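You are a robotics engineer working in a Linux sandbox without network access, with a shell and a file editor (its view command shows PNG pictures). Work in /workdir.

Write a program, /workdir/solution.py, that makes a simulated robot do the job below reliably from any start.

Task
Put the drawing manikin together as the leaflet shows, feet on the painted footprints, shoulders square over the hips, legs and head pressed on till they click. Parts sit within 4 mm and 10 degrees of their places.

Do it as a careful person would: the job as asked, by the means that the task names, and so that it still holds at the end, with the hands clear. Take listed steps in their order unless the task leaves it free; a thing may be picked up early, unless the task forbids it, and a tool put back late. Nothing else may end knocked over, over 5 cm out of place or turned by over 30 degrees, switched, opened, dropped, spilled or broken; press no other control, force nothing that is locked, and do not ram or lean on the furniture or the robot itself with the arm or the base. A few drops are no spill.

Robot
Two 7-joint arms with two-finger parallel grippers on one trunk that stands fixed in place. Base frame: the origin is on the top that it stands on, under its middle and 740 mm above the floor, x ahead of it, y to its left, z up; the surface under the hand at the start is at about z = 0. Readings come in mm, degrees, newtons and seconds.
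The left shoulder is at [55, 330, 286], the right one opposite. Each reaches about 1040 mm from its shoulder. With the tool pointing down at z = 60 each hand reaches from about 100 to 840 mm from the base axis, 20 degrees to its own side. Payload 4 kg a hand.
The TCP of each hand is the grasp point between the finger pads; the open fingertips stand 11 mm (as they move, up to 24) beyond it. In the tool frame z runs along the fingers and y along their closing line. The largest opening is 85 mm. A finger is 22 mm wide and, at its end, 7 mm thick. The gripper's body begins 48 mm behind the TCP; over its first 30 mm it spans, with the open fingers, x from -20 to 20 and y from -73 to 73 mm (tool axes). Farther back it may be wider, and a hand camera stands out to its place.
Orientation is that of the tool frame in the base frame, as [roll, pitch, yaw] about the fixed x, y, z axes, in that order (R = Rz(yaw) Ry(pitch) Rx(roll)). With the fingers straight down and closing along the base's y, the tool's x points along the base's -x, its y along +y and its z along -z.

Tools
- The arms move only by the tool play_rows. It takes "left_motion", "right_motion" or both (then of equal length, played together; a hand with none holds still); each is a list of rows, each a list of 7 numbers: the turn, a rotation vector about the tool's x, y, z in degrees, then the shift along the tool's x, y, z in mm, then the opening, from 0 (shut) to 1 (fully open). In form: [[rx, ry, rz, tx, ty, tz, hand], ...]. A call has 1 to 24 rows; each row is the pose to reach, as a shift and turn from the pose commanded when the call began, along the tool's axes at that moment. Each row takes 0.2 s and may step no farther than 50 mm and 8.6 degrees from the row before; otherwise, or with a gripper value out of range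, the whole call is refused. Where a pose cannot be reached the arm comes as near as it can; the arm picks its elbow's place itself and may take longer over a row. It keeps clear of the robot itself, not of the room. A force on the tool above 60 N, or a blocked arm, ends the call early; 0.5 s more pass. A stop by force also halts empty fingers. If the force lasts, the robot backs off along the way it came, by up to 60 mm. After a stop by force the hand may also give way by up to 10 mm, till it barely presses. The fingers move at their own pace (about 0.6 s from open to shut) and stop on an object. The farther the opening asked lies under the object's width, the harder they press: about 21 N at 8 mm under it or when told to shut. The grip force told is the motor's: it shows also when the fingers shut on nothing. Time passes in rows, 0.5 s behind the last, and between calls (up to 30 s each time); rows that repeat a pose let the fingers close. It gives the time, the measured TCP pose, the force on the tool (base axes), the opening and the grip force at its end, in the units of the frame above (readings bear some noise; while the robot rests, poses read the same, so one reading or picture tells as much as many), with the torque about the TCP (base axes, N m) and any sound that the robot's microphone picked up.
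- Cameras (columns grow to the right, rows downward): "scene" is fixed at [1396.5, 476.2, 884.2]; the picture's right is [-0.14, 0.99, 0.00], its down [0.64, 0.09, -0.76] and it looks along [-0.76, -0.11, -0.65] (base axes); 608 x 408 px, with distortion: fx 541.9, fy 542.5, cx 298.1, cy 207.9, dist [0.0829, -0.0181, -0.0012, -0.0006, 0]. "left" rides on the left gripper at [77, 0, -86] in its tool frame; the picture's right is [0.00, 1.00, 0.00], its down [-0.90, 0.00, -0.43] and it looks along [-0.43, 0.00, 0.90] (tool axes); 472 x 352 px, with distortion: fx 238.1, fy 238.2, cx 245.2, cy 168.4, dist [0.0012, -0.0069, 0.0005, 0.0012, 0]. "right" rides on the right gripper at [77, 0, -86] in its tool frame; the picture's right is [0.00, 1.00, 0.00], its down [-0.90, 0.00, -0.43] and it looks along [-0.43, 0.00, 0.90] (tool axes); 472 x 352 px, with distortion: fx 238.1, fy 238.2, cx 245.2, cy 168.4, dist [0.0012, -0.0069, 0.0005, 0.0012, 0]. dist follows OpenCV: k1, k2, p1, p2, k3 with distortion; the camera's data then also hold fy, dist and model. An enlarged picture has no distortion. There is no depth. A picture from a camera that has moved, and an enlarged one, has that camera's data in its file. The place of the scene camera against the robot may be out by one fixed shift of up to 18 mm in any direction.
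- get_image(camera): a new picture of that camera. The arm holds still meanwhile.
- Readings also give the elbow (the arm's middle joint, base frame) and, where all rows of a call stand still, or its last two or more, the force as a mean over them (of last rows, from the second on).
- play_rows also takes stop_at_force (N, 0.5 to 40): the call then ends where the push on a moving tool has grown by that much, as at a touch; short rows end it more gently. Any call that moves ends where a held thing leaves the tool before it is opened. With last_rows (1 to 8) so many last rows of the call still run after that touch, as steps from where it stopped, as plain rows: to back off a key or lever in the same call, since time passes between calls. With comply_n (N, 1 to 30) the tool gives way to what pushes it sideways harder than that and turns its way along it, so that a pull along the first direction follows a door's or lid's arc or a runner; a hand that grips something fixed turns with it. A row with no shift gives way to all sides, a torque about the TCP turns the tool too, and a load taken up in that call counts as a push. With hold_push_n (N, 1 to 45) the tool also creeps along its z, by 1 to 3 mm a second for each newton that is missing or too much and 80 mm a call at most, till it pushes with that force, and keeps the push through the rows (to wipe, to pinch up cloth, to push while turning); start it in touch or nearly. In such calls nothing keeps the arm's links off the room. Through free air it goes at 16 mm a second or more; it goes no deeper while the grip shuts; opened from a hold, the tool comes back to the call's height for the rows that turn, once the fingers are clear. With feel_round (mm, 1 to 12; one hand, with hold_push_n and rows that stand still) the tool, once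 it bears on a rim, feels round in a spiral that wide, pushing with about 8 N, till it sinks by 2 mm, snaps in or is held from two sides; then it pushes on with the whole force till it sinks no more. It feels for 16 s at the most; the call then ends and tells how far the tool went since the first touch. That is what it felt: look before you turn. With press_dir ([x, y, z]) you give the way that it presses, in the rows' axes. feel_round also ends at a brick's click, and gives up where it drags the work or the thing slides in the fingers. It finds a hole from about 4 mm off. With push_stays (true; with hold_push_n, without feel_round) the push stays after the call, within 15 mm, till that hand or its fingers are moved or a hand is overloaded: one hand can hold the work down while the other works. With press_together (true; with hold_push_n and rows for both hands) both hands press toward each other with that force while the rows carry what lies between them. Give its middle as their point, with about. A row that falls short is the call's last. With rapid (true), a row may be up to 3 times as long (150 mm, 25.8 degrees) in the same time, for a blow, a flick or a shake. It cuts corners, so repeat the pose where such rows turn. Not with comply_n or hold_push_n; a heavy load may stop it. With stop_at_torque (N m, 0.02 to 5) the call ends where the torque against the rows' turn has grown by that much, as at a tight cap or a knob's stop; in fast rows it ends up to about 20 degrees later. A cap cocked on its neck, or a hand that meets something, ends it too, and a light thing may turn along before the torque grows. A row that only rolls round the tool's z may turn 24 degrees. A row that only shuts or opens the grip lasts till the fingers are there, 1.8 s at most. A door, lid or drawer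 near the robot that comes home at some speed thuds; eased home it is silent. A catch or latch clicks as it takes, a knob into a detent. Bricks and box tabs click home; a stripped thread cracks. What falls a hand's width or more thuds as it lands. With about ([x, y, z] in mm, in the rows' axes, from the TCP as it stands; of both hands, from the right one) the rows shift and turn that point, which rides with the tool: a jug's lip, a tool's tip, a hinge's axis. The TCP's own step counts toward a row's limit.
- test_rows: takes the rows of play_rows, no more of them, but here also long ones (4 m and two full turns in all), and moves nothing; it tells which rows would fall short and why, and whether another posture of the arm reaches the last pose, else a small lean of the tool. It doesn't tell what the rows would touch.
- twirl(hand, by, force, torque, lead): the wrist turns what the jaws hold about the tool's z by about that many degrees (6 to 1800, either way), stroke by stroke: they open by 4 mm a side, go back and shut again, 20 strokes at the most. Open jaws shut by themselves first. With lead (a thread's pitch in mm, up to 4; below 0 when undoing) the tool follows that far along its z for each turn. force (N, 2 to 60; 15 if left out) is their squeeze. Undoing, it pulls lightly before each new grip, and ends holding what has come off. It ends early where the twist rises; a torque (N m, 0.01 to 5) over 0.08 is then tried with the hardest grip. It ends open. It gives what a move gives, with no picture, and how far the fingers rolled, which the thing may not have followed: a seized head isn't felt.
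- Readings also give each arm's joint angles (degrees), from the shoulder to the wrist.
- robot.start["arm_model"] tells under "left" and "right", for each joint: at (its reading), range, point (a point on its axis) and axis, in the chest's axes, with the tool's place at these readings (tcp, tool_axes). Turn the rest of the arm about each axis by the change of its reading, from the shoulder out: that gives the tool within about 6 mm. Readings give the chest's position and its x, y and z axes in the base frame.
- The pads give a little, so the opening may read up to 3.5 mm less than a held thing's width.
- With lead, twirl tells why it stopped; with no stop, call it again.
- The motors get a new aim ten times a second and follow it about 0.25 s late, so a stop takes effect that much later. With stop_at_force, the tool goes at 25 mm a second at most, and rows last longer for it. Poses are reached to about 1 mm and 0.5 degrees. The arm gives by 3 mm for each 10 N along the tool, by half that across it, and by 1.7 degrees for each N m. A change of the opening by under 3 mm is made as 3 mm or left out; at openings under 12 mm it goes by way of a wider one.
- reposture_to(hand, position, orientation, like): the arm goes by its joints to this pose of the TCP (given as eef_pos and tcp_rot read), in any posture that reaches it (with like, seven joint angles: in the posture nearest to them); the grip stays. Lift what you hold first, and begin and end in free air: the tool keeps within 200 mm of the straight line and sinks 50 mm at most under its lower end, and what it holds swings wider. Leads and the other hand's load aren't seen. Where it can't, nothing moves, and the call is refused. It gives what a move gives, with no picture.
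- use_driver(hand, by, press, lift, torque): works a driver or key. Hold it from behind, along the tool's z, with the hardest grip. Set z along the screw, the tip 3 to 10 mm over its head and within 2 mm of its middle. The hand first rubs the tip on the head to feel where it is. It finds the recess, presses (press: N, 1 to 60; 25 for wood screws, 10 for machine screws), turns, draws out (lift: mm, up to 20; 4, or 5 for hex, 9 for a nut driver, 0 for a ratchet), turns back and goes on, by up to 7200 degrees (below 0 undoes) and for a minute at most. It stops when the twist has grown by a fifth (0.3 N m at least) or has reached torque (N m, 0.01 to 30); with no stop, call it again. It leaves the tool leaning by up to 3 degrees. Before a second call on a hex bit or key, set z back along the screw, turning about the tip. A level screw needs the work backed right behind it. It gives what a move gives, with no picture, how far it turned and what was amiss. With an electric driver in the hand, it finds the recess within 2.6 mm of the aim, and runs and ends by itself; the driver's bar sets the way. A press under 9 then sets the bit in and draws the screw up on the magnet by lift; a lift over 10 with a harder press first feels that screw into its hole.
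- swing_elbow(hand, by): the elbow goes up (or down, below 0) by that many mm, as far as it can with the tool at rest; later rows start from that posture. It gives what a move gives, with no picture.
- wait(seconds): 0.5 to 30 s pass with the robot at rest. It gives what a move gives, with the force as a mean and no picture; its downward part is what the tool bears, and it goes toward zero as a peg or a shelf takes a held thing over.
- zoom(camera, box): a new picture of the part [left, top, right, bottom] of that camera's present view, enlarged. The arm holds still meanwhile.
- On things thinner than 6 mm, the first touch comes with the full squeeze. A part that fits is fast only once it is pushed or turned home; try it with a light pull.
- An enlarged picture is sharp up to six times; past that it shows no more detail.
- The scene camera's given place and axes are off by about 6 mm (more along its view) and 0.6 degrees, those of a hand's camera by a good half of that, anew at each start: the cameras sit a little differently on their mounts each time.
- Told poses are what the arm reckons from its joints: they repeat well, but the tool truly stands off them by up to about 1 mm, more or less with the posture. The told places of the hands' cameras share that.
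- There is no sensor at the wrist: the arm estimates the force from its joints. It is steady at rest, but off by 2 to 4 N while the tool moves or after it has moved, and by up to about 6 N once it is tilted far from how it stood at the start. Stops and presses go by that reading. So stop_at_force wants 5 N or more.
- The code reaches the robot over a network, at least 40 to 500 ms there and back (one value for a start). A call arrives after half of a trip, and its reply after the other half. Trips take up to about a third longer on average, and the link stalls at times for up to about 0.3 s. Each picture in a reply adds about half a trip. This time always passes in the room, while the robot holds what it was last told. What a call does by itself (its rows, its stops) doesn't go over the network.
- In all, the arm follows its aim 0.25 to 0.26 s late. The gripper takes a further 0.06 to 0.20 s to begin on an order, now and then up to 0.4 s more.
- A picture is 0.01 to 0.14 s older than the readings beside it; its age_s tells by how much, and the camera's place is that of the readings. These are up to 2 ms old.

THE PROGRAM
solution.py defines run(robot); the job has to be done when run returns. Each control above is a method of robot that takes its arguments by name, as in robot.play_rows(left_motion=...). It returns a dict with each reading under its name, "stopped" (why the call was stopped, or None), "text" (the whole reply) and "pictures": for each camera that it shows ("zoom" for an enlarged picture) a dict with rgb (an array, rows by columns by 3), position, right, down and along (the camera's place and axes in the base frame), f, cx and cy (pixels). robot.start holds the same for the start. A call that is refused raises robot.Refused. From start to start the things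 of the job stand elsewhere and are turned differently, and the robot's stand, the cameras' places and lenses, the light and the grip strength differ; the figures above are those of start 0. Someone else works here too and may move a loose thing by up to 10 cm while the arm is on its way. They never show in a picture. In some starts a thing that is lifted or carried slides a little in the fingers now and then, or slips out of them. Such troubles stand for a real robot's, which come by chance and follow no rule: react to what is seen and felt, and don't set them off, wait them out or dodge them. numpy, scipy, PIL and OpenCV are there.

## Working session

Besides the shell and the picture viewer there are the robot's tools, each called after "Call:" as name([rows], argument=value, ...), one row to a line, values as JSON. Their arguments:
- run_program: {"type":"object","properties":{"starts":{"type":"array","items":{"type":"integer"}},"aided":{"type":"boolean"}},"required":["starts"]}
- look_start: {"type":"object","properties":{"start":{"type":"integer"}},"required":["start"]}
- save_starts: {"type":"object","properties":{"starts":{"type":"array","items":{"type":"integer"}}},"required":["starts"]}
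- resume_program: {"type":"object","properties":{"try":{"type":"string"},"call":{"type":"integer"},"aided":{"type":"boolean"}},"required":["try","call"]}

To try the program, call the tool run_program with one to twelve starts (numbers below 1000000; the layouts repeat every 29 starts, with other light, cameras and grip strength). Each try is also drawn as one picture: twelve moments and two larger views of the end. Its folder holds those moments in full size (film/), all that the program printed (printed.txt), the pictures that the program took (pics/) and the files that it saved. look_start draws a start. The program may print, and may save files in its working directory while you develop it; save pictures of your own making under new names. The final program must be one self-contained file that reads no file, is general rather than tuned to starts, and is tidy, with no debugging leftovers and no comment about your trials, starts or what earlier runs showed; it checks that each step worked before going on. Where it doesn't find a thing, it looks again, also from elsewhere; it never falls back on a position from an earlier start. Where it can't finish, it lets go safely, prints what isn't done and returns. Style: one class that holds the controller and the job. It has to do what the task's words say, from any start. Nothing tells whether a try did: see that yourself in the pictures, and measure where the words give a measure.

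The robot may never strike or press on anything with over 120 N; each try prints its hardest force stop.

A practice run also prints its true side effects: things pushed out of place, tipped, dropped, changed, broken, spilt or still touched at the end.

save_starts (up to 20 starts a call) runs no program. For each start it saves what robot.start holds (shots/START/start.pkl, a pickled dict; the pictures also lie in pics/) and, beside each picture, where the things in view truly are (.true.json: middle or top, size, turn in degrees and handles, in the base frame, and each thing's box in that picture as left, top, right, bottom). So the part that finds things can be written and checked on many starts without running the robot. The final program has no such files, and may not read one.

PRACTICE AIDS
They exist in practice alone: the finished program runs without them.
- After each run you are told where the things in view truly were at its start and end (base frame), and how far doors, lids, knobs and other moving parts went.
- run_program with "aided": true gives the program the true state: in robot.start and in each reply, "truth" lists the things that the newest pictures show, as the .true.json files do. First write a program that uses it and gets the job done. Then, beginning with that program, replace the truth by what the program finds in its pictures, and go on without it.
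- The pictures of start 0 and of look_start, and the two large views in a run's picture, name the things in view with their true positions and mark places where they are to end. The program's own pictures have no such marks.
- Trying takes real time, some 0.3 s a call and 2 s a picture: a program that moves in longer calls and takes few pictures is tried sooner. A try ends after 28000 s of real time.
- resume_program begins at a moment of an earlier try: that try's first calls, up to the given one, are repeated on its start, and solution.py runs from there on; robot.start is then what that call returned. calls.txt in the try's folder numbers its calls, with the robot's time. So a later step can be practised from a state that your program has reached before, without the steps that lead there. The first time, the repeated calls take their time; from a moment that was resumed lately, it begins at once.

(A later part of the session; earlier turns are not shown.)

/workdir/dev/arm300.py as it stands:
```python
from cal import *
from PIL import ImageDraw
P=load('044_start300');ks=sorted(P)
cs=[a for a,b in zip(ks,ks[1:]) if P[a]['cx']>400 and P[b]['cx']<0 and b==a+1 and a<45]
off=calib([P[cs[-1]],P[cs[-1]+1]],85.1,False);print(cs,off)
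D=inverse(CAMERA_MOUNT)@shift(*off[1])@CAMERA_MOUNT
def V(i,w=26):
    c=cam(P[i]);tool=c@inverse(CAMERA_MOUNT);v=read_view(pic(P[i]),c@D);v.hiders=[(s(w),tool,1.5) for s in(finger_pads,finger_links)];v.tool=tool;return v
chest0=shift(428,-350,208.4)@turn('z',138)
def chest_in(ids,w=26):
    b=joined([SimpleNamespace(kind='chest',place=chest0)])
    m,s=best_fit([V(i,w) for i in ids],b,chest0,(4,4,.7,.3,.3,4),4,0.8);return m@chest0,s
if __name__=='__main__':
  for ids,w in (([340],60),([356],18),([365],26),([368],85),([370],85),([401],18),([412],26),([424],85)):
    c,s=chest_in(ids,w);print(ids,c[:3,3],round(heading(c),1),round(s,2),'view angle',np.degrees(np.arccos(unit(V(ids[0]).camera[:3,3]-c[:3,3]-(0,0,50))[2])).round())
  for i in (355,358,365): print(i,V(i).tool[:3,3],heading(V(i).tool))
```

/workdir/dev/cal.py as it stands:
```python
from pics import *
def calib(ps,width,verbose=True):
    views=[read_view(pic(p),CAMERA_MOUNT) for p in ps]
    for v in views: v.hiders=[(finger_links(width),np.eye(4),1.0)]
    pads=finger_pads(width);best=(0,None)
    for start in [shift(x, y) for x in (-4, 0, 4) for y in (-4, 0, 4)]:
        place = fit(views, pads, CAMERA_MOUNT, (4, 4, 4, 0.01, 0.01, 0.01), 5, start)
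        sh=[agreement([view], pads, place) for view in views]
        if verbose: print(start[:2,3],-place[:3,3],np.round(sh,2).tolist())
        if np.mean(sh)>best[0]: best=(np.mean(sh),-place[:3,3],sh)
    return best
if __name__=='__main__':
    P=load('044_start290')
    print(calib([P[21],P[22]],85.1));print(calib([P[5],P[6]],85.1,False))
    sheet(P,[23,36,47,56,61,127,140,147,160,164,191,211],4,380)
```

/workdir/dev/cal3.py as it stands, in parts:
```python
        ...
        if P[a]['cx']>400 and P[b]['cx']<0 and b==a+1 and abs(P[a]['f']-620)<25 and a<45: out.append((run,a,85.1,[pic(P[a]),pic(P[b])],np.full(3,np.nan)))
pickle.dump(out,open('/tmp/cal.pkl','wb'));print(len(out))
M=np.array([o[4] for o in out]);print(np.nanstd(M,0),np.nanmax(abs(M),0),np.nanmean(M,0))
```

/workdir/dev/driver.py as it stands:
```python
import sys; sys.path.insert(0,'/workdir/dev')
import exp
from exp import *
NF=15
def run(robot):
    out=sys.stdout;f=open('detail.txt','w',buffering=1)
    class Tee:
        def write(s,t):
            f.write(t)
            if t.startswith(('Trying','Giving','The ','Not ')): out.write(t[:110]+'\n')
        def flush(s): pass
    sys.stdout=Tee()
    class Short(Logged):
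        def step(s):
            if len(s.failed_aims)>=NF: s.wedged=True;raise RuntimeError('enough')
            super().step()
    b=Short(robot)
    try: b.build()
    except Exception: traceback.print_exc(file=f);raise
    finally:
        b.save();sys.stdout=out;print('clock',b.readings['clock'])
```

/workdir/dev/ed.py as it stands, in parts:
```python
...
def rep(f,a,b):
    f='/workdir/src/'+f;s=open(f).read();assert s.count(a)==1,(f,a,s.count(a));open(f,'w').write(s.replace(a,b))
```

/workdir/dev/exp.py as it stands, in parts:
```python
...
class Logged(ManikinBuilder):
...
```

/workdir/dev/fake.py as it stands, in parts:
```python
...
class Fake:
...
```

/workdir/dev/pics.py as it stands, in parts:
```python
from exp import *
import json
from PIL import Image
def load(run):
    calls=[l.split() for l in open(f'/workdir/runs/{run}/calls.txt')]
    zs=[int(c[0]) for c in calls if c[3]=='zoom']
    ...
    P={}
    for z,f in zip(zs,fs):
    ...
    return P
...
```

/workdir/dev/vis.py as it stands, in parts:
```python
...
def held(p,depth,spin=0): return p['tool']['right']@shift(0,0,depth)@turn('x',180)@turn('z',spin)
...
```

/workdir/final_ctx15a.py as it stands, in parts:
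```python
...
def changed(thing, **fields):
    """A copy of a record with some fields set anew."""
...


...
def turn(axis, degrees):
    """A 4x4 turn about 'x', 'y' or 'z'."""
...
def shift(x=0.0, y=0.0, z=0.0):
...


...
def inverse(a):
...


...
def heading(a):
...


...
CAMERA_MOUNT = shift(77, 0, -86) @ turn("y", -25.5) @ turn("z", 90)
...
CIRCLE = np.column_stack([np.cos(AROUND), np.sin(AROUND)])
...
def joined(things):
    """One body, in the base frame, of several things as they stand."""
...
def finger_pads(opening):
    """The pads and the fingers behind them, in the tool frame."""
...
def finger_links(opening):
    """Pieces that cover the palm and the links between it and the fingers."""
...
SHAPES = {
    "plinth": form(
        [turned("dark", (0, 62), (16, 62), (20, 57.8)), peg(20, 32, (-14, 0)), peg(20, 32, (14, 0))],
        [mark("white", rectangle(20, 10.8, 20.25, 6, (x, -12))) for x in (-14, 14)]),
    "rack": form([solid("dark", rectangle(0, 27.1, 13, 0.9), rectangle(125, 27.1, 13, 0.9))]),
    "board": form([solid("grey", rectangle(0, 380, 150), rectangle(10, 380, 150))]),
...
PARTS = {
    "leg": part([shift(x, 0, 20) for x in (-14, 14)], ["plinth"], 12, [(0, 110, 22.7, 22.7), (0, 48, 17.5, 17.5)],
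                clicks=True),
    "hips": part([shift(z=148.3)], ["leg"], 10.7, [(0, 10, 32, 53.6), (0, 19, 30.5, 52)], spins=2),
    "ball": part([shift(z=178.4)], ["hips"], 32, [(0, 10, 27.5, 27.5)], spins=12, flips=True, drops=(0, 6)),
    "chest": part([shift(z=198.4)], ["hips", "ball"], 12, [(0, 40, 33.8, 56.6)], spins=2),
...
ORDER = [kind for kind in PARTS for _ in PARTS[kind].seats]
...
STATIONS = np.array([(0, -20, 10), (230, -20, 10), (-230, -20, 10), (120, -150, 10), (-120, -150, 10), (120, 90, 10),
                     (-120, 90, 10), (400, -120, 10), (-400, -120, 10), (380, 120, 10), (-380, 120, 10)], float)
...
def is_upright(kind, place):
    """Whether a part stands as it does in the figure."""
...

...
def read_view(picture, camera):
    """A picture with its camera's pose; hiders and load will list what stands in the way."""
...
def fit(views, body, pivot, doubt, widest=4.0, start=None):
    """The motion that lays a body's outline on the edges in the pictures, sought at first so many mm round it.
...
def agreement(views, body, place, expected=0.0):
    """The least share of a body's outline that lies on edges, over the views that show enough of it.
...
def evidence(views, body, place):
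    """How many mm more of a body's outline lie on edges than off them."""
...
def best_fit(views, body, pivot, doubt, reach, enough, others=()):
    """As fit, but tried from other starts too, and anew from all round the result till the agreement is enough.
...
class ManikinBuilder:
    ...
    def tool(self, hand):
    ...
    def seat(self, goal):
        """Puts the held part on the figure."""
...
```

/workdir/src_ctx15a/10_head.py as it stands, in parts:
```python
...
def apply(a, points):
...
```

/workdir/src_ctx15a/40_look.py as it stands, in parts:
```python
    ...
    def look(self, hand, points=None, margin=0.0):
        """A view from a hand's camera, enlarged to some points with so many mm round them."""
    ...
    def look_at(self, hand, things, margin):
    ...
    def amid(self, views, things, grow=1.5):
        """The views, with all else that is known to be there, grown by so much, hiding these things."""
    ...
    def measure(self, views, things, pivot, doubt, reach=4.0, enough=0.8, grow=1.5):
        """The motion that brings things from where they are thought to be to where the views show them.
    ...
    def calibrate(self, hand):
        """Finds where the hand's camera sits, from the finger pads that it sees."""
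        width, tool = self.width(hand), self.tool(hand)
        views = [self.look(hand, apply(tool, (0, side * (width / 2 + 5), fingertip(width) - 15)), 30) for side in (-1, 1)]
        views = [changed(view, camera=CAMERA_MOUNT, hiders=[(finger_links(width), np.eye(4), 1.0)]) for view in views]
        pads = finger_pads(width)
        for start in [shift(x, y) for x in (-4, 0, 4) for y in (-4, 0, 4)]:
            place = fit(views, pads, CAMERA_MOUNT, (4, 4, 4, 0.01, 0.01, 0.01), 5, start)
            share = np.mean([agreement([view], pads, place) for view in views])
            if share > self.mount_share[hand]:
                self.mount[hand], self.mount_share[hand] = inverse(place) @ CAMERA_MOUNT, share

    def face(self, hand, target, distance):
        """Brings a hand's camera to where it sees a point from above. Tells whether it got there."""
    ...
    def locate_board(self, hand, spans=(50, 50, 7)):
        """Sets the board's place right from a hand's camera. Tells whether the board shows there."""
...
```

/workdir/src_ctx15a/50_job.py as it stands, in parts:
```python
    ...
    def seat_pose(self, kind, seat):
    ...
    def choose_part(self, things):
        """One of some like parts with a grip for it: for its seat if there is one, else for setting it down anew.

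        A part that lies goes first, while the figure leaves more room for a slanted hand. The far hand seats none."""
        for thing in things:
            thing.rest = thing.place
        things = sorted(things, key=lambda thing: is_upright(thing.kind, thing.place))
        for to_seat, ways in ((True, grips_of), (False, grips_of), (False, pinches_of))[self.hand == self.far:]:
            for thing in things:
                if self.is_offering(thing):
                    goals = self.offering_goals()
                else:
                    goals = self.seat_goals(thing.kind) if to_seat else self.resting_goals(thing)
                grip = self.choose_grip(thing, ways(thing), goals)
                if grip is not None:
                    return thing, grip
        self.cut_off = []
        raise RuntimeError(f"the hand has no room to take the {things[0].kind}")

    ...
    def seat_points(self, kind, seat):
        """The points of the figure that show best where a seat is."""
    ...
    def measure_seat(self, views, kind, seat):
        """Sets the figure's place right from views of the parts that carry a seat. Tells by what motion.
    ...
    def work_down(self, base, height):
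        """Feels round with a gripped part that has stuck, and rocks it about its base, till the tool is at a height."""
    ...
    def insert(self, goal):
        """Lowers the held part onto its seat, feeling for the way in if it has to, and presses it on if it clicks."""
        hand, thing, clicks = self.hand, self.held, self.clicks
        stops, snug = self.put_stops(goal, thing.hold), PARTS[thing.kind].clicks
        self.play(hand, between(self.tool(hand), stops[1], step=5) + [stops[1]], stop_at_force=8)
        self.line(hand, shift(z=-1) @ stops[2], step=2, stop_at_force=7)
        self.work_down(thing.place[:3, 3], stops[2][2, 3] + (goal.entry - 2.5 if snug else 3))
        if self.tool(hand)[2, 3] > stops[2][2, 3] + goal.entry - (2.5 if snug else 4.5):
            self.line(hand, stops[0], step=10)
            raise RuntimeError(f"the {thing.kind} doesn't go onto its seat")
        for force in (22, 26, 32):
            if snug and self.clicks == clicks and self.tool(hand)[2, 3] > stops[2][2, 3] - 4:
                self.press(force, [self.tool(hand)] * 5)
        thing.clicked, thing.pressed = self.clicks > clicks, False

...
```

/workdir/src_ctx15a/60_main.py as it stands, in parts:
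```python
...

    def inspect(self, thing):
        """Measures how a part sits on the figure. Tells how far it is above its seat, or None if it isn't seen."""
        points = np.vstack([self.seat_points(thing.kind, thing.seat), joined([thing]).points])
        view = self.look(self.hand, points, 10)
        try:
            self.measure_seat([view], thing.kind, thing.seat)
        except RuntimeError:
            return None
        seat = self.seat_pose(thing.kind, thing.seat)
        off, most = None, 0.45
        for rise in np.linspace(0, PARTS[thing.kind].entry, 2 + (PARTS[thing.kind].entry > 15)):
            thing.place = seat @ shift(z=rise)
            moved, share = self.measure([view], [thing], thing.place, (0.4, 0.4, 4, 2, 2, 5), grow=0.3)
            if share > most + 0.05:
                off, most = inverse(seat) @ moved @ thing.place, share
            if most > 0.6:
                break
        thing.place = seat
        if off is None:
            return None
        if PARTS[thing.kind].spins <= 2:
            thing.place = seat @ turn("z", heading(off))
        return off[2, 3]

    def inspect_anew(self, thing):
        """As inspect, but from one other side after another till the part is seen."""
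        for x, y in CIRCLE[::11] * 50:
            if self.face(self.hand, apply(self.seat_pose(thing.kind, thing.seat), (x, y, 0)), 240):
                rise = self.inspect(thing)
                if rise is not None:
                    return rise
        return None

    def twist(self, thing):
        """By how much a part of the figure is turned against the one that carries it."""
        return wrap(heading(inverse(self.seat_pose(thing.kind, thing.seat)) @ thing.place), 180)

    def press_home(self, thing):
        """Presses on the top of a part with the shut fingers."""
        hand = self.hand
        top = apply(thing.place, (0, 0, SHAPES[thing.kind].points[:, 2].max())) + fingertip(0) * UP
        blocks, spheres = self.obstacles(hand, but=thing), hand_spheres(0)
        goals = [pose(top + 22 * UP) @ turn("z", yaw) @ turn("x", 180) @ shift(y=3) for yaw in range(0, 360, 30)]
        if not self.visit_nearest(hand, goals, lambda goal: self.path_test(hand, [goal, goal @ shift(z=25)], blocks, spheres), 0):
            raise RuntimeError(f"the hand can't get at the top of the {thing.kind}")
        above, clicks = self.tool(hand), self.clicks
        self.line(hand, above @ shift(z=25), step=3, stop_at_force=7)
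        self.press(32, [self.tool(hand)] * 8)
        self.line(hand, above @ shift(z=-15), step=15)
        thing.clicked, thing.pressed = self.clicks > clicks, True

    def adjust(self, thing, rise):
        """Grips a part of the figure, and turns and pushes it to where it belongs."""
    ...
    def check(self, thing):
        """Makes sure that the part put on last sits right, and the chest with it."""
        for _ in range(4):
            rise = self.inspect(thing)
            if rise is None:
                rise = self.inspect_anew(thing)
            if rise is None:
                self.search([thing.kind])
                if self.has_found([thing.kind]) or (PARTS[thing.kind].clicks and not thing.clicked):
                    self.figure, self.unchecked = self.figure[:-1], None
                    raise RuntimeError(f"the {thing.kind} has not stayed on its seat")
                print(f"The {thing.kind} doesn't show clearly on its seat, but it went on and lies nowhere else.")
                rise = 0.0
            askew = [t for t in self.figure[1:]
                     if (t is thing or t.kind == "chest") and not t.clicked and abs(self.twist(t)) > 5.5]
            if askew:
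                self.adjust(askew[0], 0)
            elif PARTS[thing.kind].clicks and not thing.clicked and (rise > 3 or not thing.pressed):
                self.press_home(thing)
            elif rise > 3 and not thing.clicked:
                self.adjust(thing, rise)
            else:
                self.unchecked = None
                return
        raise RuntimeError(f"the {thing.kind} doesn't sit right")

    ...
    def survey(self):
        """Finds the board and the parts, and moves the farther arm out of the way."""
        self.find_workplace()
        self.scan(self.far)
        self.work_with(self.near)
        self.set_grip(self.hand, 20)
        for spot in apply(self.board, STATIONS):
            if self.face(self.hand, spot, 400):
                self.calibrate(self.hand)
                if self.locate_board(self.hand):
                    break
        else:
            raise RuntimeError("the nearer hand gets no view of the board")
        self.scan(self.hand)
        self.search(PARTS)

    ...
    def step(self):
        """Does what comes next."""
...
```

View /tmp/a.png

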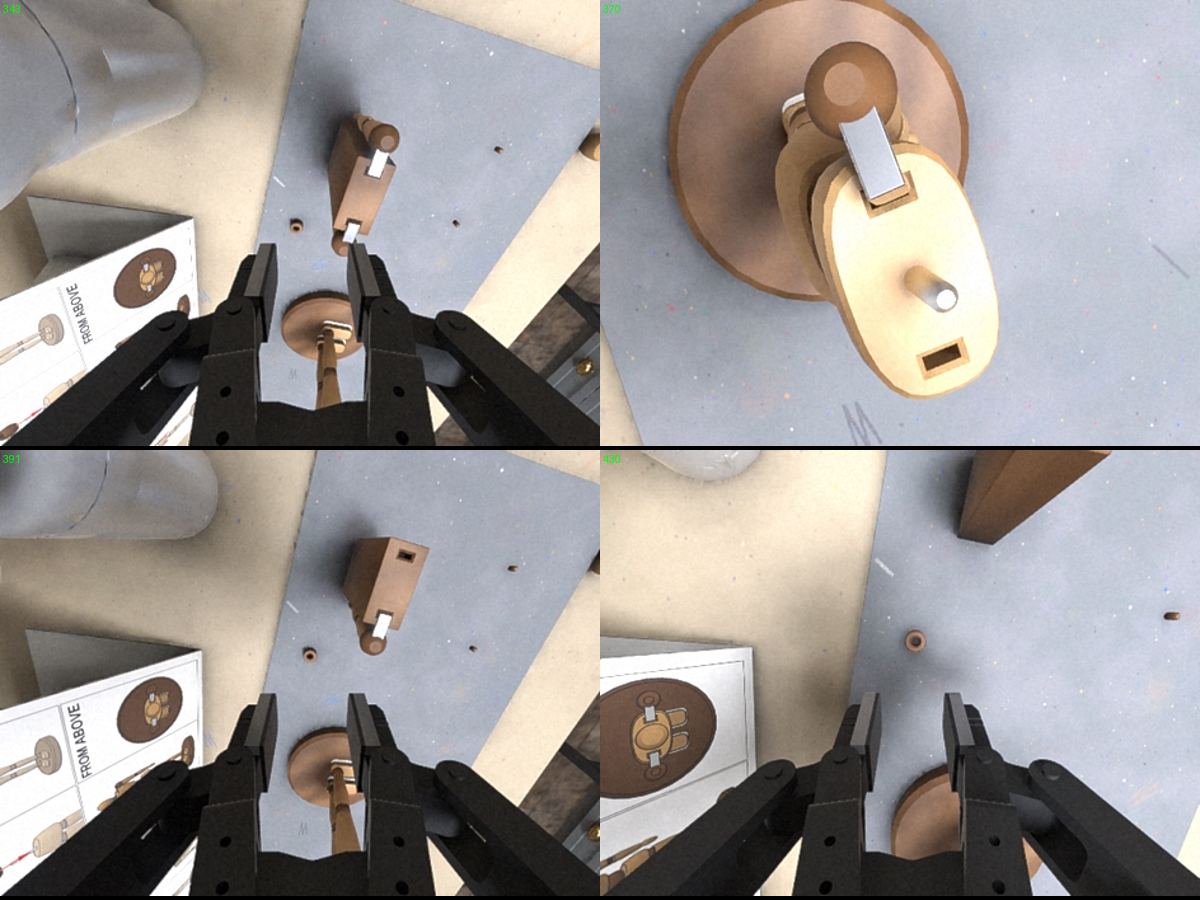

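```bash
cd /workdir/dev && cat > arm300c.py <<'EOF'
from arm300 import *
def free(views,seat):
    body=joined([SimpleNamespace(kind='arm',place=seat)])
    starts=[seat@shift(x,y,z)@turn('y',a)@inverse(seat) for z in(0,9) for x,y in((0,0),(3,0),(-3,0),(0,3),(0,-3))[:1+4*(z>0)] for a in(0,6)]
    res=[]
    for st in starts:
        m=fit(views,body,seat,(3,3,5,6,6,8),3,st);d=inverse(seat)@m@seat
        res.append((evidence(views,body,m),agreement(views,body,m),d[:3,3],Rotation.from_matrix(d[:3,:3]).as_rotvec(degrees=True)))
    res.sort(key=lambda r:-r[0])
    hi=[r for r in res if r[2][2]>4.5][:1];lo=[r for r in res if r[2][2]<=4.5][:1]
    return ' | '.join(f"{n} ev {r[0]:.0f} sh {r[1]:.2f} {r[2]} {r[3]}" for n,l in(('UP',hi),('in',lo)) for r in l)
if __name__=='__main__':
  for ids,ch in (([365],(430.5,-343.7,140)),([368],(430.5,-343.7,140)),([370],(430.5,-343.7,140)),([365,368],(430.5,-343.7,140)),([365,368,370],(430.5,-343.7,140)),([421],(424.3,-353,135)),([424,426,428],(424.3,-353,135))):
    c=shift(ch[0],ch[1],208.4)@turn('z',ch[2])
    vs=[V(i,26 if i in(365,) else 85) for i in ids]
    for v in vs: v.hiders+=[(SHAPES['chest'],c,.3),(SHAPES['hips'],c@shift(z=-50.1),.3)]
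    t=time.time();print(ids,free(vs,c@shift(19.1,0,51)),round(time.time()-t,1))
    if ids[0]>400: print('  other',free(vs,c@turn('z',180)@shift(19.1,0,51)))
  n=0
  for f in sorted(glob.glob('/workdir/runs/04[13]*/log.pkl')):
    L=pickle.load(open(f,'rb'))
    for i,p in enumerate(L):
        fig=[(k,T) for k,T,w in p['things'] if w=='figure']
        if p['tag']=='inspect' and fig[-1][0]=='arm':
            h=p['hand'];v=read_view(p,p['tool'][h]@p['mount']);v.hiders=[(s(p['width'][h]),p['tool'][h],1.5) for s in(finger_pads,finger_links)]+[(SHAPES[k],T,.3) for k,T in fig[:-1]]
            print(f[-15:-8],i,free([v],fig[-1][1]))
EOF
OMP_NUM_THREADS=1 python3 arm300c.py
```

```text
194 194
[5, 14, 21] (np.float64(0.7326923076923078), array([ 1.5,  0.6, -5.9]), [np.float64(0.75), np.float64(0.7153846153846154)])
[365] UP ev -107 sh 0.27 [-3.8  0.4  8. ] [-1.1  0.8 -0.6] | in ev -38 sh 0.41 [1.2 0.8 2. ] [-0.2  0.8 -1.4] 0.9
[368] UP ev -96 sh 0.28 [-3.6  1.7  4.8] [-0.6  0.6 -1.1] | in ev 23 sh 0.56 [1.6 2.  1.7] [-1.   5.4 -1. ] 0.8
[370] in ev 78 sh 0.89 [2.6 0.4 3.4] [0.1 1.7 1. ] 0.7
[365, 368] UP ev -88 sh 0.34 [3.1 0.6 6. ] [-0.6  5.4  0.7] | in ev -178 sh 0.28 [-1.6  0.4  3.5] [0.5 5.4 7.1] 1.8
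[365, 368, 370] UP ev -5 sh 0.36 [3.  0.6 5.9] [-0.7  5.4  0.9] 2.4
[421] UP ev -10 sh 0.44 [-3.3  2.3  4.5] [-6.8  0.2 -4.9] | in ev 26 sh 0.70 [0.8 1.9 1.6] [-2.2 -0.2 -4.4] 0.7
  other UP ev -34 sh 0.36 [1.7 0.4 5.3] [-0.3 -4.1  0.1] | in ev 95 sh 0.99 [1.4 0.4 1.5] [-0.6  7.7  0.1]
[424, 426, 428] UP ev 13 sh 0.42 [3.  2.4 8.9] [-4.6  5.6 -5.1] | in ev 1 sh 0.21 [0.7 0.5 0. ] [ 0.6 -4.6 -0.1] 2.1
  other in ev 290 sh 0.96 [ 0.4 -0.1  0.2] [-0.1  2.4 -0.1]
tart234 87 in ev 82 sh 0.91 [1.2 0.1 1.1] [ 0.3  7.4 -0.7]
tart234 97 in ev 37 sh 0.60 [1.1 0.1 0.2] [-0.6  6.8  0.8]
tart236 99 UP ev -106 sh 0.28 [-3.5  1.1  8.3] [-0.4 -0.7 -0.7] | in ev 1 sh 0.50 [ 0.6  0.4 -0.1] [-0.1  4.8  0.1]
tart236 108 UP ev -93 sh 0.28 [-3.8 -0.3  5.9] [ 0.5  5.1 -1. ] | in ev 5 sh 0.51 [ 1.  -0.8 -0.1] [ 0.7  0.7 -0.3]
tart240 80 in ev 76 sh 0.90 [ 1.  -0.3 -1.4] [0.5 1.5 0.1]
tart240 89 UP ev -72 sh 0.34 [-3.2  0.   4.8] [0.3 0.8 1. ] | in ev 36 sh 0.59 [ 0.4  0.  -0.2] [ 0.7  5.1 -0.5]
tart242 132 in ev 81 sh 0.93 [ 0.4 -0.7 -1.6] [-0.2  1.4 -1.9]
tart242 141 UP ev -86 sh 0.32 [-3.5  0.4  5.4] [0.  0.7 0.8] | in ev 59 sh 0.64 [ 0.3  0.6 -0.2] [ 0.2  4.9 -0.3]
tart248 90 in ev 78 sh 0.91 [ 1.  -0.3 -1.2] [-0.2  1.7  0.1]
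tart248 99 UP ev -80 sh 0.32 [-3.8  0.3  4.6] [ 0.2  0.4 -0.1] | in ev 37 sh 0.59 [ 0.8  0.1 -0.3] [-0.   0.3 -0. ]
tart257 108 UP ev -83 sh 0.32 [-3.1  0.2  5.4] [ 0.   0.4 -1.4] | in ev 39 sh 0.60 [ 0.1  0.2 -0.4] [-0.   4.8  0.3]
tart257 117 UP ev -73 sh 0.34 [-4.3  0.   4.7] [ 0.1  0.3 -0.1] | in ev 47 sh 0.61 [ 0.3  0.2 -0.1] [ 0.3  5.4 -0.6]
tart258 137 UP ev -83 sh 0.32 [-3.8  0.2  4.5] [0.5 0.8 0.6] | in ev 44 sh 0.60 [ 0.2  0.3 -0.6] [0.  4.3 0.2]
tart258 179 in ev -105 sh 0.07 [-1.9  0.4 -1.9] [1.5 5.9 1.4]
tart258 210 UP ev -106 sh 0.07 [5.8 0.4 7.2] [0.7 0.5 1.1] | in ev -85 sh 0.04 [-0.   0.2 -0.1] [-0.6  0.  -0.7]
tart258 211 in ev -103 sh 0.02 [-0.2 -0.1 -0.1] [-0.2  0.7  0.1]
tart258 212 UP ev -124 sh 0.06 [ 2.6 -1.2  4.5] [ 0.1  0.1 -0.3] | in ev -100 sh 0.08 [ 2.6 -1.2  4.4] [-0.8 -0.  -1.4]
tart258 213 UP ev -101 sh 0.09 [5.5 0.8 6.9] [ 1.5 -0.   2.4] | in ev -81 sh 0.03 [-0.2  0.1 -0.1] [-0.1  0.1 -0.2]
tart258 239 in ev -80 sh 0.02 [-0.3  1.  -0.7] [-0.2  0.2 -0.7]
tart258 259 in ev 41 sh 0.60 [ 0.9  0.3 -0.3] [-0.1  1.2 -2.6]
tart272 113 in ev 86 sh 0.95 [ 0.6  0.3 -1.1] [ 0.1  1.1 -1.2]
tart272 122 UP ev -95 sh 0.27 [-2.7 -0.7  4.6] [0.3 6.7 2.3] | in ev 56 sh 0.64 [ 0.3 -0.4 -0.8] [ 0.3  4.7 -0.7]
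tart284 114 UP ev -103 sh 0.28 [-3.9  0.2  5.5] [-0.4 -0.  -0.6] | in ev 42 sh 0.60 [ 1.  -0.1  0.4] [-0.3  5.  -0.1]
tart284 123 in ev 91 sh 0.98 [ 0.2  0.4 -0.8] [-0.1  1.2  0.5]
```

```bash
cd /workdir/dev && cat > cal4.py <<'EOF'
from cal import *
import itertools
D=pickle.load(open('/tmp/cal.pkl','rb'))
def new(ps,width,grid,reach=4):
    views=[read_view(p,CAMERA_MOUNT) for p in ps]
    for v in views: v.hiders=[(finger_links(width),np.eye(4),1.0)]
    pads=finger_pads(width);best=(0,np.zeros(3),0,0)
    for n,off in enumerate(grid):
        mount=shift(*off)@CAMERA_MOUNT
        for r in (reach,1):
            mount=inverse(fit([changed(v,camera=mount) for v in views],pads,mount,(4,4,4,.01,.01,.01),r))@mount
        sh=[agreement([changed(v,camera=mount)],pads,np.eye(4)) for v in views]
        if np.mean(sh)>best[0]: best=(np.mean(sh),(mount-CAMERA_MOUNT)[:3,3],sh,n)
        if best[0]>0.7: break
    return best
grid=sorted(itertools.product((-7,-3.5,0,3.5,7),(-7,-3.5,0,3.5,7),(-4,4)),key=np.linalg.norm)
for run,h,w,ps,old in D[-56:]:
    t=time.time();s,o,sh,n=new(ps,w,grid);print(run,h,round(s,2),np.round(sh,2).tolist(),o,'old',old,n,round(time.time()-t,1))
EOF
OMP_NUM_THREADS=1 python3 cal4.py
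```

```text
038_start6 left 0.8 [0.8, 0.79] [ 0.2  2.9 -2. ] old [ 0.2  2.9 -2. ] 6 0.6
038_start6 right 0.78 [0.79, 0.76] [-0.6 -2.6 -5.5] old [-0.7 -2.6 -5.6] 0 0.1
038_start9 left 0.78 [0.78, 0.77] [ 2.4 -0.8 -3. ] old [ 2.4 -0.8 -3. ] 0 0.1
038_start9 right 0.74 [0.7, 0.77] [-3.3  5.5 -2.9] old [-4.7  4.6 -1.1] 12 1.2
041_start233 left 0.76 [0.77, 0.74] [-1.9  0.7  0.8] old [-1.9  0.7  0.8] 0 0.1
041_start233 right 0.78 [0.78, 0.79] [ 0.8  2.  -4.8] old [-1.9  0.4 -1. ] 6 0.6
041_start234 right 0.74 [0.8, 0.68] [1.7 2.4 2.3] old [1.7 2.4 2.5] 6 0.6
041_start234 left 0.74 [0.78, 0.71] [-2.3  4.2  0.9] old [-2.3  4.2  0.9] 6 0.6
041_start236 left 0.78 [0.77, 0.78] [ 2.   2.8 -5. ] old [ 2.   2.8 -4.9] 6 0.6
041_start236 right 0.74 [0.78, 0.71] [-2.2 -3.3  6.5] old [-2.2 -3.3  6.5] 5 0.5
041_start240 left 0.79 [0.8, 0.79] [-0.2  3.   2.6] old [-0.2  3.   2.6] 6 0.5
041_start240 right 0.77 [0.77, 0.77] [-4.  -0.7  3.3] old [-4.  -0.7  3.3] 2 0.3
041_start242 left 0.77 [0.79, 0.75] [-0.3 -3.9 -2. ] old [-0.3 -3.9 -2.1] 4 0.4
041_start242 right 0.77 [0.79, 0.75] [-1.7  2.6  0.7] old [-1.7  2.6  0.7] 6 0.5
041_start248 left 0.68 [0.77, 0.6] [ 2.2 -5.3 -0.7] old [ 2.2 -5.3 -1.8] 35 4.1
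041_start248 right 0.75 [0.77, 0.73] [ 0.6 -1.7 -2. ] old [ 0.6 -1.7 -1.9] 0 0.1
041_start257 left 0.78 [0.78, 0.77] [ 0.2  1.2 -2.6] old [ 0.2  1.2 -2.7] 0 0.1
041_start257 right 0.78 [0.78, 0.77] [ 2.3  1.8 -1.6] old [ 2.3  1.8 -1.6] 8 0.9
041_start258 left 0.78 [0.76, 0.79] [-0.1 -2.6 -3.5] old [-0.1 -2.6 -3.5] 4 0.5
041_start258 right 0.77 [0.76, 0.77] [ 3.1  1.6 -4.7] old [ 3.1  1.6 -4.8] 8 0.9
043_start272 left 0.71 [0.78, 0.65] [ 3.2  0.3 -5.4] old [ 3.2  0.2 -6. ] 0 0.1
043_start272 right 0.79 [0.8, 0.78] [-1.3 -0.4 -7.2] old [-1.3 -0.4 -7.3] 0 0.1
043_start284 right 0.73 [0.68, 0.79] [-3.1  1.8  3.9] old [-3.1  1.8  4. ] 2 0.3
043_start284 left 0.8 [0.8, 0.81] [-1.4 -0.4 -5.8] old [-1.4 -0.4 -5.8] 0 0.1
042_start272 5 0.7 [0.78, 0.63] [ 3.1  0.3 -5.3] old [nan nan nan] 0 0.1
042_start272 20 0.79 [0.8, 0.78] [-1.4 -0.4 -7.1] old [nan nan nan] 0 0.1
042_start273 5 0.78 [0.78, 0.78] [ 7.1  1.3 -6.6] old [nan nan nan] 24 2.2
042_start273 20 0.77 [0.77, 0.78] [-1.1  5.7 -2.1] old [nan nan nan] 6 0.6
042_start281 5 0.8 [0.82, 0.78] [-0.5 -1.4 -6. ] old [nan nan nan] 0 0.1
042_start281 20 0.77 [0.78, 0.76] [-3.9  2.7  3.4] old [nan nan nan] 12 1.1
042_start284 5 0.78 [0.79, 0.77] [-3.2  1.8  4.7] old [nan nan nan] 3 0.4
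042_start284 20 0.8 [0.8, 0.81] [-1.5 -0.4 -5.6] old [nan nan nan] 0 0.1
044_start290 5 0.79 [0.8, 0.77] [-2.5 -1.   2.8] old [nan nan nan] 0 0.1
044_start290 21 0.52 [0.28, 0.76] [ 5.   6.9 -2.5] old [nan nan nan] 36 4.7
044_start291 5 0.77 [0.77, 0.77] [ 4.6  1.4 -8.5] old [nan nan nan] 8 0.8
044_start291 22 0.79 [0.78, 0.8] [-1.  -2.6 -1.4] old [nan nan nan] 4 0.5
044_start292 5 0.76 [0.75, 0.77] [-0.3  3.6  3.8] old [nan nan nan] 6 0.6
044_start292 23 0.79 [0.8, 0.77] [-6.8  0.6  3. ] old [nan nan nan] 2 0.3
044_start294 5 0.75 [0.77, 0.74] [-2.2  0.2  0.2] old [nan nan nan] 0 0.1
044_start294 24 0.77 [0.76, 0.77] [-0.8 -0.1 -5.6] old [nan nan nan] 0 0.1
044_start295 5 0.7 [0.63, 0.78] [ 2.5  1.  -3.4] old [nan nan nan] 0 0.1
044_start295 22 0.78 [0.76, 0.8] [ 0.9 -0.4 -2.5] old [nan nan nan] 0 0.1
044_start298 5 0.8 [0.79, 0.81] [-2.9  3.5 -2.4] old [nan nan nan] 6 0.7
044_start298 22 0.78 [0.79, 0.78] [-2.5  0.9  2.9] old [nan nan nan] 0 0.1
044_start300 5 0.76 [0.78, 0.75] [ 2.4 -0.2  1.7] old [nan nan nan] 0 0.1
044_start300 21 0.79 [0.8, 0.78] [ 1.5  0.6 -5.9] old [nan nan nan] 0 0.1
044_start303 5 0.73 [0.79, 0.67] [-0.3  1.  -0. ] old [nan nan nan] 0 0.1
044_start303 24 0.77 [0.79, 0.74] [1.3 1.1 1.8] old [nan nan nan] 0 0.1
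044_start306 5 0.77 [0.77, 0.77] [ 1.3 -2.8 -2.9] old [nan nan nan] 4 0.5
044_start306 22 0.72 [0.78, 0.66] [ 1.2 -0.2 -5.8] old [nan nan nan] 0 0.1
044_start309 5 0.76 [0.76, 0.76] [-4.2  0.2 -1.1] old [nan nan nan] 0 0.1
044_start309 19 0.76 [0.76, 0.76] [ 1.5 -2.9 -1.5] old [nan nan nan] 4 0.5
044_start314 5 0.78 [0.78, 0.77] [-2.  -0.3  0.3] old [nan nan nan] 0 0.1
044_start314 19 0.8 [0.79, 0.82] [-1.3 -1.6 -2.2] old [nan nan nan] 0 0.1
044_start315 5 0.77 [0.76, 0.78] [ 0.9 -0.6 -5.5] old [nan nan nan] 0 0.1
044_start315 20 0.76 [0.79, 0.73] [0.3 1.6 2.2] old [nan nan nan] 0 0.1
```

```bash
cd /workdir/dev && sed -n 1,45p ../src/10_head.py && python3 - <<'EOF'
from ed import *
import inspect as I
print(I.getsource(rep))
EOF
cat driver_drop.py; grep -n "clicked\|pressed" ../src/*.py | cut -c1-150
```

```text
"""Puts the drawing manikin together. Lengths are in mm, angles in degrees unless noted."""
from functools import cache
from types import SimpleNamespace

import cv2
import numpy as np
from scipy.optimize import linprog
from scipy.sparse import csr_matrix
from scipy.sparse.csgraph import dijkstra
from scipy.spatial import ConvexHull, KDTree
from scipy.spatial.distance import cdist
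from scipy.spatial.transform import Rotation

HANDS = ("left", "right")
UP = np.array([0.0, 0.0, 1.0])
MAX_OPENING = 85.0
PICK_PLAY, PUT_PLAY = 14.0, 6.0  # how much wider than a part the fingers open to take it and to leave it
LINK_MARGIN = 8.0  # more room for the arm's links, whose places are known less well than the hand's
SURE = 1.45  # the merit from which a part counts as recognised
SWING = 10.0  # more room for the hand while the arm changes its posture
TIGHT = 300  # the drawback of a change of posture that begins or ends close to things
JOINT_COSTS = np.array([0.3, 0.3, 0.2, 0.1, 0.15, 0.1, 0.1])
JOINT_SWEEPS = np.array([1, 2, 0.7, 1, 0.4, 0.5, 0.25])  # how much room each joint's turn takes


def changed(thing, **fields):
    """A copy of a record with some fields set anew."""
    return SimpleNamespace(**{**vars(thing), **fields})


# ---------------------------------------------------------------- poses

def unit(v):
    v = np.asarray(v, float)
    return v / np.maximum(np.linalg.norm(v, axis=-1, keepdims=True), 1e-9)


def pose(position=(0, 0, 0), axes=None):
    """A 4x4 pose."""
    result = np.eye(4)
    result[:3, 3] = position
    if axes is not None:
        result[:3, :3] = axes
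    return result

def rep(f,a,b):
    f='/workdir/src/'+f;s=open(f).read();assert s.count(a)==1,(f,a,s.count(a));open(f,'w').write(s.replace(a,b))

import sys; sys.path.insert(0,'/workdir/dev')
import exp
from exp import *
NF=12
KINDS=('arm','ball','head','chest','hips','neck','leg')
def run(robot):
    out=sys.stdout;f=open('detail.txt','w',buffering=1)
    class Tee:
        def write(s,t):
            f.write(t)
            if t.startswith(('Trying','Giving','The ')): out.write(t[:110]+'\n')
        def flush(s): pass
    sys.stdout=Tee()
    rng=np.random.default_rng(int(abs(sum(robot.start['left_joint angles']))*10))
    class Short(Logged):
        todo={k:int(rng.integers(2)) if k in LIMBS else 0 for k in rng.choice(KINDS,3,replace=False)}
        def step(s):
            if len(s.failed_aims)>=NF: s.wedged=True;raise RuntimeError('enough')
            super().step()
        def place_held(s):
            if s.held.kind in s.todo and s.held.attempts==0:
                s.todo[s.held.kind]-=1
                if s.todo[s.held.kind]==-1:
                    t=s.held;p=apply(s.board,(rng.uniform(70,200)*rng.choice([-1,1]),rng.uniform(-90,40),rng.uniform(150,230)))
                    s.visit_nearest(s.hand,[pose(p)@turn('z',y)@turn('x',180) for y in range(0,360,45)])
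                    s.held=None;s.set_grip(s.hand,40);s.last_seen=[p];raise RuntimeError('DROPPED on purpose '+t.kind)
            super().place_held()
    b=Short(robot)
    try: b.build()
    except Exception: traceback.print_exc(file=f);raise
    finally:
        b.save();sys.stdout=out;print('clock',b.readings['clock'])
../src/50_job.py:395:        thing.clicked, thing.pressed = self.clicks > clicks, False
../src/60_main.py:53:        thing.clicked, thing.pressed = self.clicks > clicks, True
../src/60_main.py:78:                if self.has_found([thing.kind]) or (PARTS[thing.kind].clicks and not thing.clicked):
../src/60_main.py:84:                     if (t is thing or t.kind == "chest") and not t.clicked and abs(self.twist(t)) > 5.5]
../src/60_main.py:87:            elif PARTS[thing.kind].clicks and not thing.clicked and (rise > 3 or not thing.pressed):
../src/60_main.py:89:            elif rise > 3 and not thing.clicked:
../src/60_main.py:99:            thing = SimpleNamespace(kind=kind, seat=seat, place=self.seat_pose(kind, seat), clicked=False, pressed=False)
```

```bash
cd /workdir/dev && cat > arm300d.py <<'EOF'
from arm300 import *
def fig(pl):
    return [SimpleNamespace(kind='plinth',place=pl)]+[SimpleNamespace(kind=k,place=pl@s) for k in('leg','hips','ball') for s in PARTS[k].seats]
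for ids,ch in (([365,368,370],(430.5,-343.7,140)),([368,370],(430.5,-343.7,140)),([424,426,428],(424.3,-353,135)),([401,407,412],(424.3,-353,142)),([412],(424.3,-353,142))):
    c=shift(ch[0],ch[1],208.4)@turn('z',ch[2])
    vs=[V(i,26 if i in(365,401,407,412) else 85) for i in ids]
    for v in vs: v.hiders+=[(SHAPES['chest'],c,1.5)]+[(SHAPES['arm'],c@turn('z',a)@shift(19.1,0,51),1.5) for a in(0,180)]
    pl=shift(429,-348,10)@turn('z',135)
    for n in (3,5):
        t=time.time();m,s=best_fit(vs,joined(fig(pl)[:n]),pl,(5,5,.3,.1,.1,5),6,.8);r=m@pl
        print(ids,n,r[:3,3],round(heading(r),1),round(s,2),round(time.time()-t,1))
EOF
OMP_NUM_THREADS=1 python3 arm300d.py
```

```text
194 194
[5, 14, 21] (np.float64(0.7326923076923078), array([ 1.5,  0.6, -5.9]), [np.float64(0.75), np.float64(0.7153846153846154)])
[365, 368, 370] 3 [ 423.4 -352.8   10. ] 140.6 0.7 5.3
[365, 368, 370] 5 [ 423.5 -352.7    9.9] 140.4 0.69 7.3
[368, 370] 3 [ 423.3 -352.8   10. ] 140.7 0.71 3.9
[368, 370] 5 [ 423.4 -352.7    9.9] 140.4 0.74 4.6
[424, 426, 428] 3 [ 424.3 -354.5   10. ] 141.1 0.35 5.6
[424, 426, 428] 5 [ 424.4 -354.4   10. ] 141.2 0.76 6.4
[401, 407, 412] 3 [ 424.6 -353.8   10. ] 140.2 0.44 5.2
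[401, 407, 412] 5 [ 424.7 -353.7   10.1] 141.7 0.74 6.9
[412] 3 [ 424.4 -354.    10. ] 135.8 0.88 1.0
[412] 5 [ 424.4 -354.    10. ] 135.8 0.88 1.2
```

```bash
cd /workdir/dev && python3 - <<'EOF'
from ed import *
rep('10_head.py','from functools import cache\n','from functools import cache\nfrom itertools import product\n')
rep('10_head.py','LINK_MARGIN = 8.0','CALIBRATED = 0.7  # the share of the fingers\' outline that has to agree for a camera\'s place to count as known\nLINK_MARGIN = 8.0')
rep('40_look.py','''        views = [changed(view, camera=CAMERA_MOUNT, hiders=[(finger_links(width), np.eye(4), 1.0)]) for view in views]
        pads = finger_pads(width)
        for start in [shift(x, y) for x in (-4, 0, 4) for y in (-4, 0, 4)]:
            place = fit(views, pads, CAMERA_MOUNT, (4, 4, 4, 0.01, 0.01, 0.01), 5, start)
            share = np.mean([agreement([view], pads, place) for view in views])
            if share > self.mount_share[hand]:
                self.mount[hand], self.mount_share[hand] = inverse(place) @ CAMERA_MOUNT, share
''','''        views = [changed(view, hiders=[(finger_links(width), np.eye(4), 1.0)]) for view in views]
        pads, steps = finger_pads(width), np.linspace(-7, 7, 5)
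        for offset in sorted(product(steps, steps, (-4, 4)), key=np.linalg.norm):
            mount = shift(*offset) @ CAMERA_MOUNT
            for reach in (4, 1):
                moved = fit([changed(view, camera=mount) for view in views], pads, mount, (4, 4, 4, 0.01, 0.01, 0.01), reach)
                mount = inverse(moved) @ mount
            share = np.mean([agreement([changed(view, camera=mount)], pads, np.eye(4)) for view in views])
            if share > self.mount_share[hand]:
                self.mount[hand], self.mount_share[hand] = mount, share
            if share > CALIBRATED + 0.05:
                break
''')
rep('60_main.py','''        for spot in apply(self.board, STATIONS):
            if self.face(self.hand, spot, 400):
                self.calibrate(self.hand)
                if self.locate_board(self.hand):
                    break
        else:
            raise RuntimeError("the nearer hand gets no view of the board")
''','''        for spot in apply(self.board, STATIONS[:3]):
            if self.mount_share[self.hand] < CALIBRATED and self.face(self.hand, spot, 400):
                self.calibrate(self.hand)
        if not any(self.face(self.hand, spot, 400) and self.locate_board(self.hand) for spot in apply(self.board, STATIONS)):
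            raise RuntimeError("the nearer hand gets no view of the board")
''')
rep('50_job.py','''        self.work_down(thing.place[:3, 3], stops[2][2, 3] + (goal.entry - 2.5 if snug else 3))
''','''        thing.stuck = self.tool(hand)[2, 3] > stops[2][2, 3] + 3
        self.work_down(thing.place[:3, 3], stops[2][2, 3] + (goal.entry - 2.5 if snug else 3))
''')
rep('50_job.py','''        A part that lies goes first, while the figure leaves more room for a slanted hand. The far hand seats none."""''',
'''        A part that has lodged on the figure goes first, then one that lies, while there is more room for a slanted hand.
        The far hand seats none."""''')
rep('50_job.py','key=lambda thing: is_upright(thing.kind, thing.place))','key=lambda thing: (thing.place[2, 3] < 200, is_upright(thing.kind, thing.place)))')
rep('60_main.py','''    def inspect(self, thing):
        """Measures how a part sits on the figure. Tells how far it is above its seat, or None if it isn't seen."""
        points = np.vstack([self.seat_points(thing.kind, thing.seat), joined([thing]).points])
        view = self.look(self.hand, points, 10)
''','''    def look_at_seated(self, thing):
        return self.look(self.hand, np.vstack([self.seat_points(thing.kind, thing.seat), joined([thing]).points]), 10)

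    def sides(self, thing):
        """Brings the camera to one side of a part's seat after another, and yields at each."""
        for x, y in CIRCLE[::11] * 55:
            if self.face(self.hand, apply(self.seat_pose(thing.kind, thing.seat), (x, y, 0)), 240):
                yield

    def inspect(self, thing):
        """Measures how a part sits on the figure. Tells how far it is above its seat, or None if it isn't seen."""
        view = self.look_at_seated(thing)
''')
rep('60_main.py','''        for x, y in CIRCLE[::11] * 50:
            if self.face(self.hand, apply(self.seat_pose(thing.kind, thing.seat), (x, y, 0)), 240):
                rise = self.inspect(thing)
                if rise is not None:
                    return rise
        return None
''','''        rises = (self.inspect(thing) for _ in self.sides(thing))
        return next((rise for rise in rises if rise is not None), None)

    def lodged_place(self, arm):
        """Where an arm is if views from several sides show its hook caught above the slot, else None."""
        views = [self.look_at_seated(arm) for _ in self.sides(arm)]
        try:
            self.measure_seat(views, arm.kind, arm.seat)
        except RuntimeError:
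            return None
        seat = arm.place = self.seat_pose(arm.kind, arm.seat)
        views, body = self.amid(views, [arm], 0.3), joined([arm])
        starts = [turn("y", inward) for inward in (0, 6)]
        starts += [shift(x, y, 9) @ turn("y", inward) @ turn("x", forward)
                   for (x, y), inward, forward in product([(0, 0), *CIRCLE[::8] * 3], (0, 7), (-7, 0, 7))]
        fits = [fit(views, body, seat, (3, 3, 5, 6, 6, 8), 3, seat @ start @ inverse(seat)) for start in starts]
        moved = max(fits, key=lambda each: evidence(views, body, each))
        place = moved @ seat
        return place if len(views) > 1 and agreement(views, body, moved) > 0.3 and place[2, 3] > seat[2, 3] + 4.5 else None

    def measure_stand(self, chest):
        """Sets right where the parts under the chest are, for what turns the chest may turn them along."""
        lower = self.figure[:1 + ORDER.index("chest")]
        views = [self.look_at(self.hand, lower, 10) for _ in self.sides(chest)]
        moved, share = self.measure(views, lower, lower[0].place, (5, 5, 0.3, 0.1, 0.1, 5), 6) if views else (None, 0)
        for thing in lower if share > 0.45 else []:
            thing.place = moved @ thing.place
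''')
rep('60_main.py','''    def press_home(self, thing):''','''    def askew_part(self, thing):
        """The part put on last, or else the chest, if it is turned too far and can still be set right."""
        askew = [t for t in self.figure[1:] if (t is thing or t.kind == "chest") and not t.clicked and abs(self.twist(t)) > 5.5]
        return askew[0] if askew else None

    def press_home(self, thing):''')
rep('60_main.py','''            rise = self.inspect(thing)
            if rise is None:
                rise = self.inspect_anew(thing)
''','''            rise = self.inspect(thing)
            if thing.kind == "arm" and (thing.stuck or rise is None or rise > 3):
                place = self.lodged_place(thing)
                if place is not None:
                    self.figure, self.unchecked = self.figure[:-1], None
                    self.loose.append(changed(thing, place=place, merit=2))
                    raise RuntimeError("the arm's hook has caught above its slot")
            if rise is None:
                rise = self.inspect_anew(thing)
''')
rep('60_main.py','''            askew = [t for t in self.figure[1:]
                     if (t is thing or t.kind == "chest") and not t.clicked and abs(self.twist(t)) > 5.5]
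            if askew:
                self.adjust(askew[0], 0)
''','''            askew = self.askew_part(thing)
            if askew is not None and askew is not thing:
                self.measure_stand(askew)
                askew = self.askew_part(thing)
            if askew is not None:
                self.adjust(askew, 0)
''')
rep('60_main.py','''            thing = SimpleNamespace(kind=kind, seat=seat, place=self.seat_pose(kind, seat), clicked=False, pressed=False)
''','''            thing = SimpleNamespace(kind=kind, seat=seat, place=self.seat_pose(kind, seat), stuck=True, clicked=False,
                                    pressed=False)
''')
EOF
grep -n "^CIRCLE" ../src/*.py
cat > arm300e.py <<'EOF'
from arm300 import *
from fake import Fake
def test(ids,ch,which):
    b=Logged(Fake(10));b.hand='right';c=shift(ch[0],ch[1],208.4)@turn('z',ch[2]);pl=c@shift(z=-198.4)
    b.figure=[SimpleNamespace(kind='plinth',place=pl,seat=np.eye(4))]+[SimpleNamespace(kind=k,place=pl@s,seat=s) for k in('leg','hips','ball','chest') for s in PARTS[k].seats]
    seats=PARTS['arm'].seats
    if ids[0]>400: b.figure.append(SimpleNamespace(kind='arm',seat=seats[1-which],place=pl@seats[1-which]))
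    arm=SimpleNamespace(kind='arm',seat=seats[which],place=pl@seats[which]);b.figure.append(arm);b.loose=[]
    vs=[V(i,26 if i==365 else 85) for i in ids];b.sides=lambda t:range(len(vs));it=iter(vs);b.look_at_seated=lambda t:next(it)
    t=time.time();p=b.lodged_place(arm)
    if p is not None:
        d=inverse(arm.place)@p;Q=SHAPES['arm'].points;print(ids,which,'LODGED',d[:3,3],Rotation.from_matrix(d[:3,:3]).as_rotvec(degrees=True),'middle',apply(p,(Q.min(0)+Q.max(0))/2),round(time.time()-t,1))
        arm.place=p;v=b.amid(vs,[arm],.3);print('  share',[round(agreement([x],joined([arm]),np.eye(4)),2) for x in v])
    else: print(ids,which,'not lodged',round(time.time()-t,1))
test([365,368,370],(430,-346,138),0);test([368,370],(430,-346,138),0);test([424,426,428],(424.3,-353,135),0);test([424,426,428],(424.3,-353,135),1)
EOF
OMP_NUM_THREADS=1 python3 arm300e.py
```

```text
../src/15_shapes.py:6:CIRCLE = np.column_stack([np.cos(AROUND), np.sin(AROUND)])
194 194
[5, 14, 21] (np.float64(0.7326923076923078), array([ 1.5,  0.6, -5.9]), [np.float64(0.75), np.float64(0.7153846153846154)])
       fit measure_seat -1 ['chest'] [2.2 0.  1.1] [0.  0.1 4.7] 0.43
       fit measure_seat -1 ['chest'] [ 1.5 -1.8 -0. ] [-0.  -0.   1.5] 0.64
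[365, 368, 370] 0 LODGED [2.7 1.  5.7] [-0.7  5.4  1.4] middle [ 406.4 -323.6  210.7] 11.7
  share [np.float64(0.36), np.float64(0.45), np.float64(0.89)]
       fit measure_seat -1 ['chest'] [ 2.1 -1.7  0.8] [0.1 0.1 1.2] 0.57
       fit measure_seat -1 ['chest'] [ 0.1 -0.1 -0. ] [ 0.  -0.   0.5] 0.61
[368, 370] 0 LODGED [2.  1.1 4.9] [-0.8  5.4  1.1] middle [ 406.4 -323.7  210.7] 10.7
  share [np.float64(0.45), np.float64(0.89)]
       fit measure_seat -1 ['chest'] [-0.2  0.   0.5] [ 0.1  0.1 -0.2] 0.66
       fit measure_seat -1 ['chest'] [-0.3  0.  -0. ] [ 0.  -0.   0.1] 0.65
[424, 426, 428] 0 LODGED [3.4 2.4 6.8] [-6.6 -0.5 -5.2] middle [ 402.2 -323.9  213.9] 11.3
  share [np.float64(0.52), np.float64(0.74), np.float64(0.38)]
       fit measure_seat -1 ['chest'] [ 0.2 -0.2  0.5] [-0.1 -0.1 -0.2] 0.67
       fit measure_seat -1 ['chest'] [ 0.3  0.1 -0. ] [-0.   0.   0.2] 0.65
[424, 426, 428] 1 not lodged 11.4
```

```bash
cd /workdir/dev && python3 - <<'EOF'
from ed import *
rep('60_main.py','place[2, 3] > seat[2, 3] + 4.5 else None','place[2, 3] > seat[2, 3] + 3.5 else None')
s=open('driver.py').read()
s=s.replace("""            super().step()
""","""            super().step()
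        spoiled=0
        def insert(s,goal):
            if s.held.kind=='arm' and s.spoiled<=sum(t.kind=='arm' for t in s.figure):
                s.spoiled+=1;a=rng.uniform(0,6.28);r=rng.uniform(3,5);d=np.array([r*np.cos(a),r*np.sin(a),0])
                print('The aim is spoiled by',d);goal.place=goal.place@shift(*d)
            super().insert(goal)
        def lodged_place(s,arm):
            p=super().lodged_place(arm);print('The look round gives',None if p is None else (inverse(arm.place)@p)[:3,3]);return p
""").replace("    class Short","    rng=np.random.default_rng(int(abs(sum(robot.start['left_joint angles']))*10))\n    class Short")
open('driver_spoil.py','w').write(s)
EOF
cp driver_spoil.py ../solution.py
```

```text
(no output)
```

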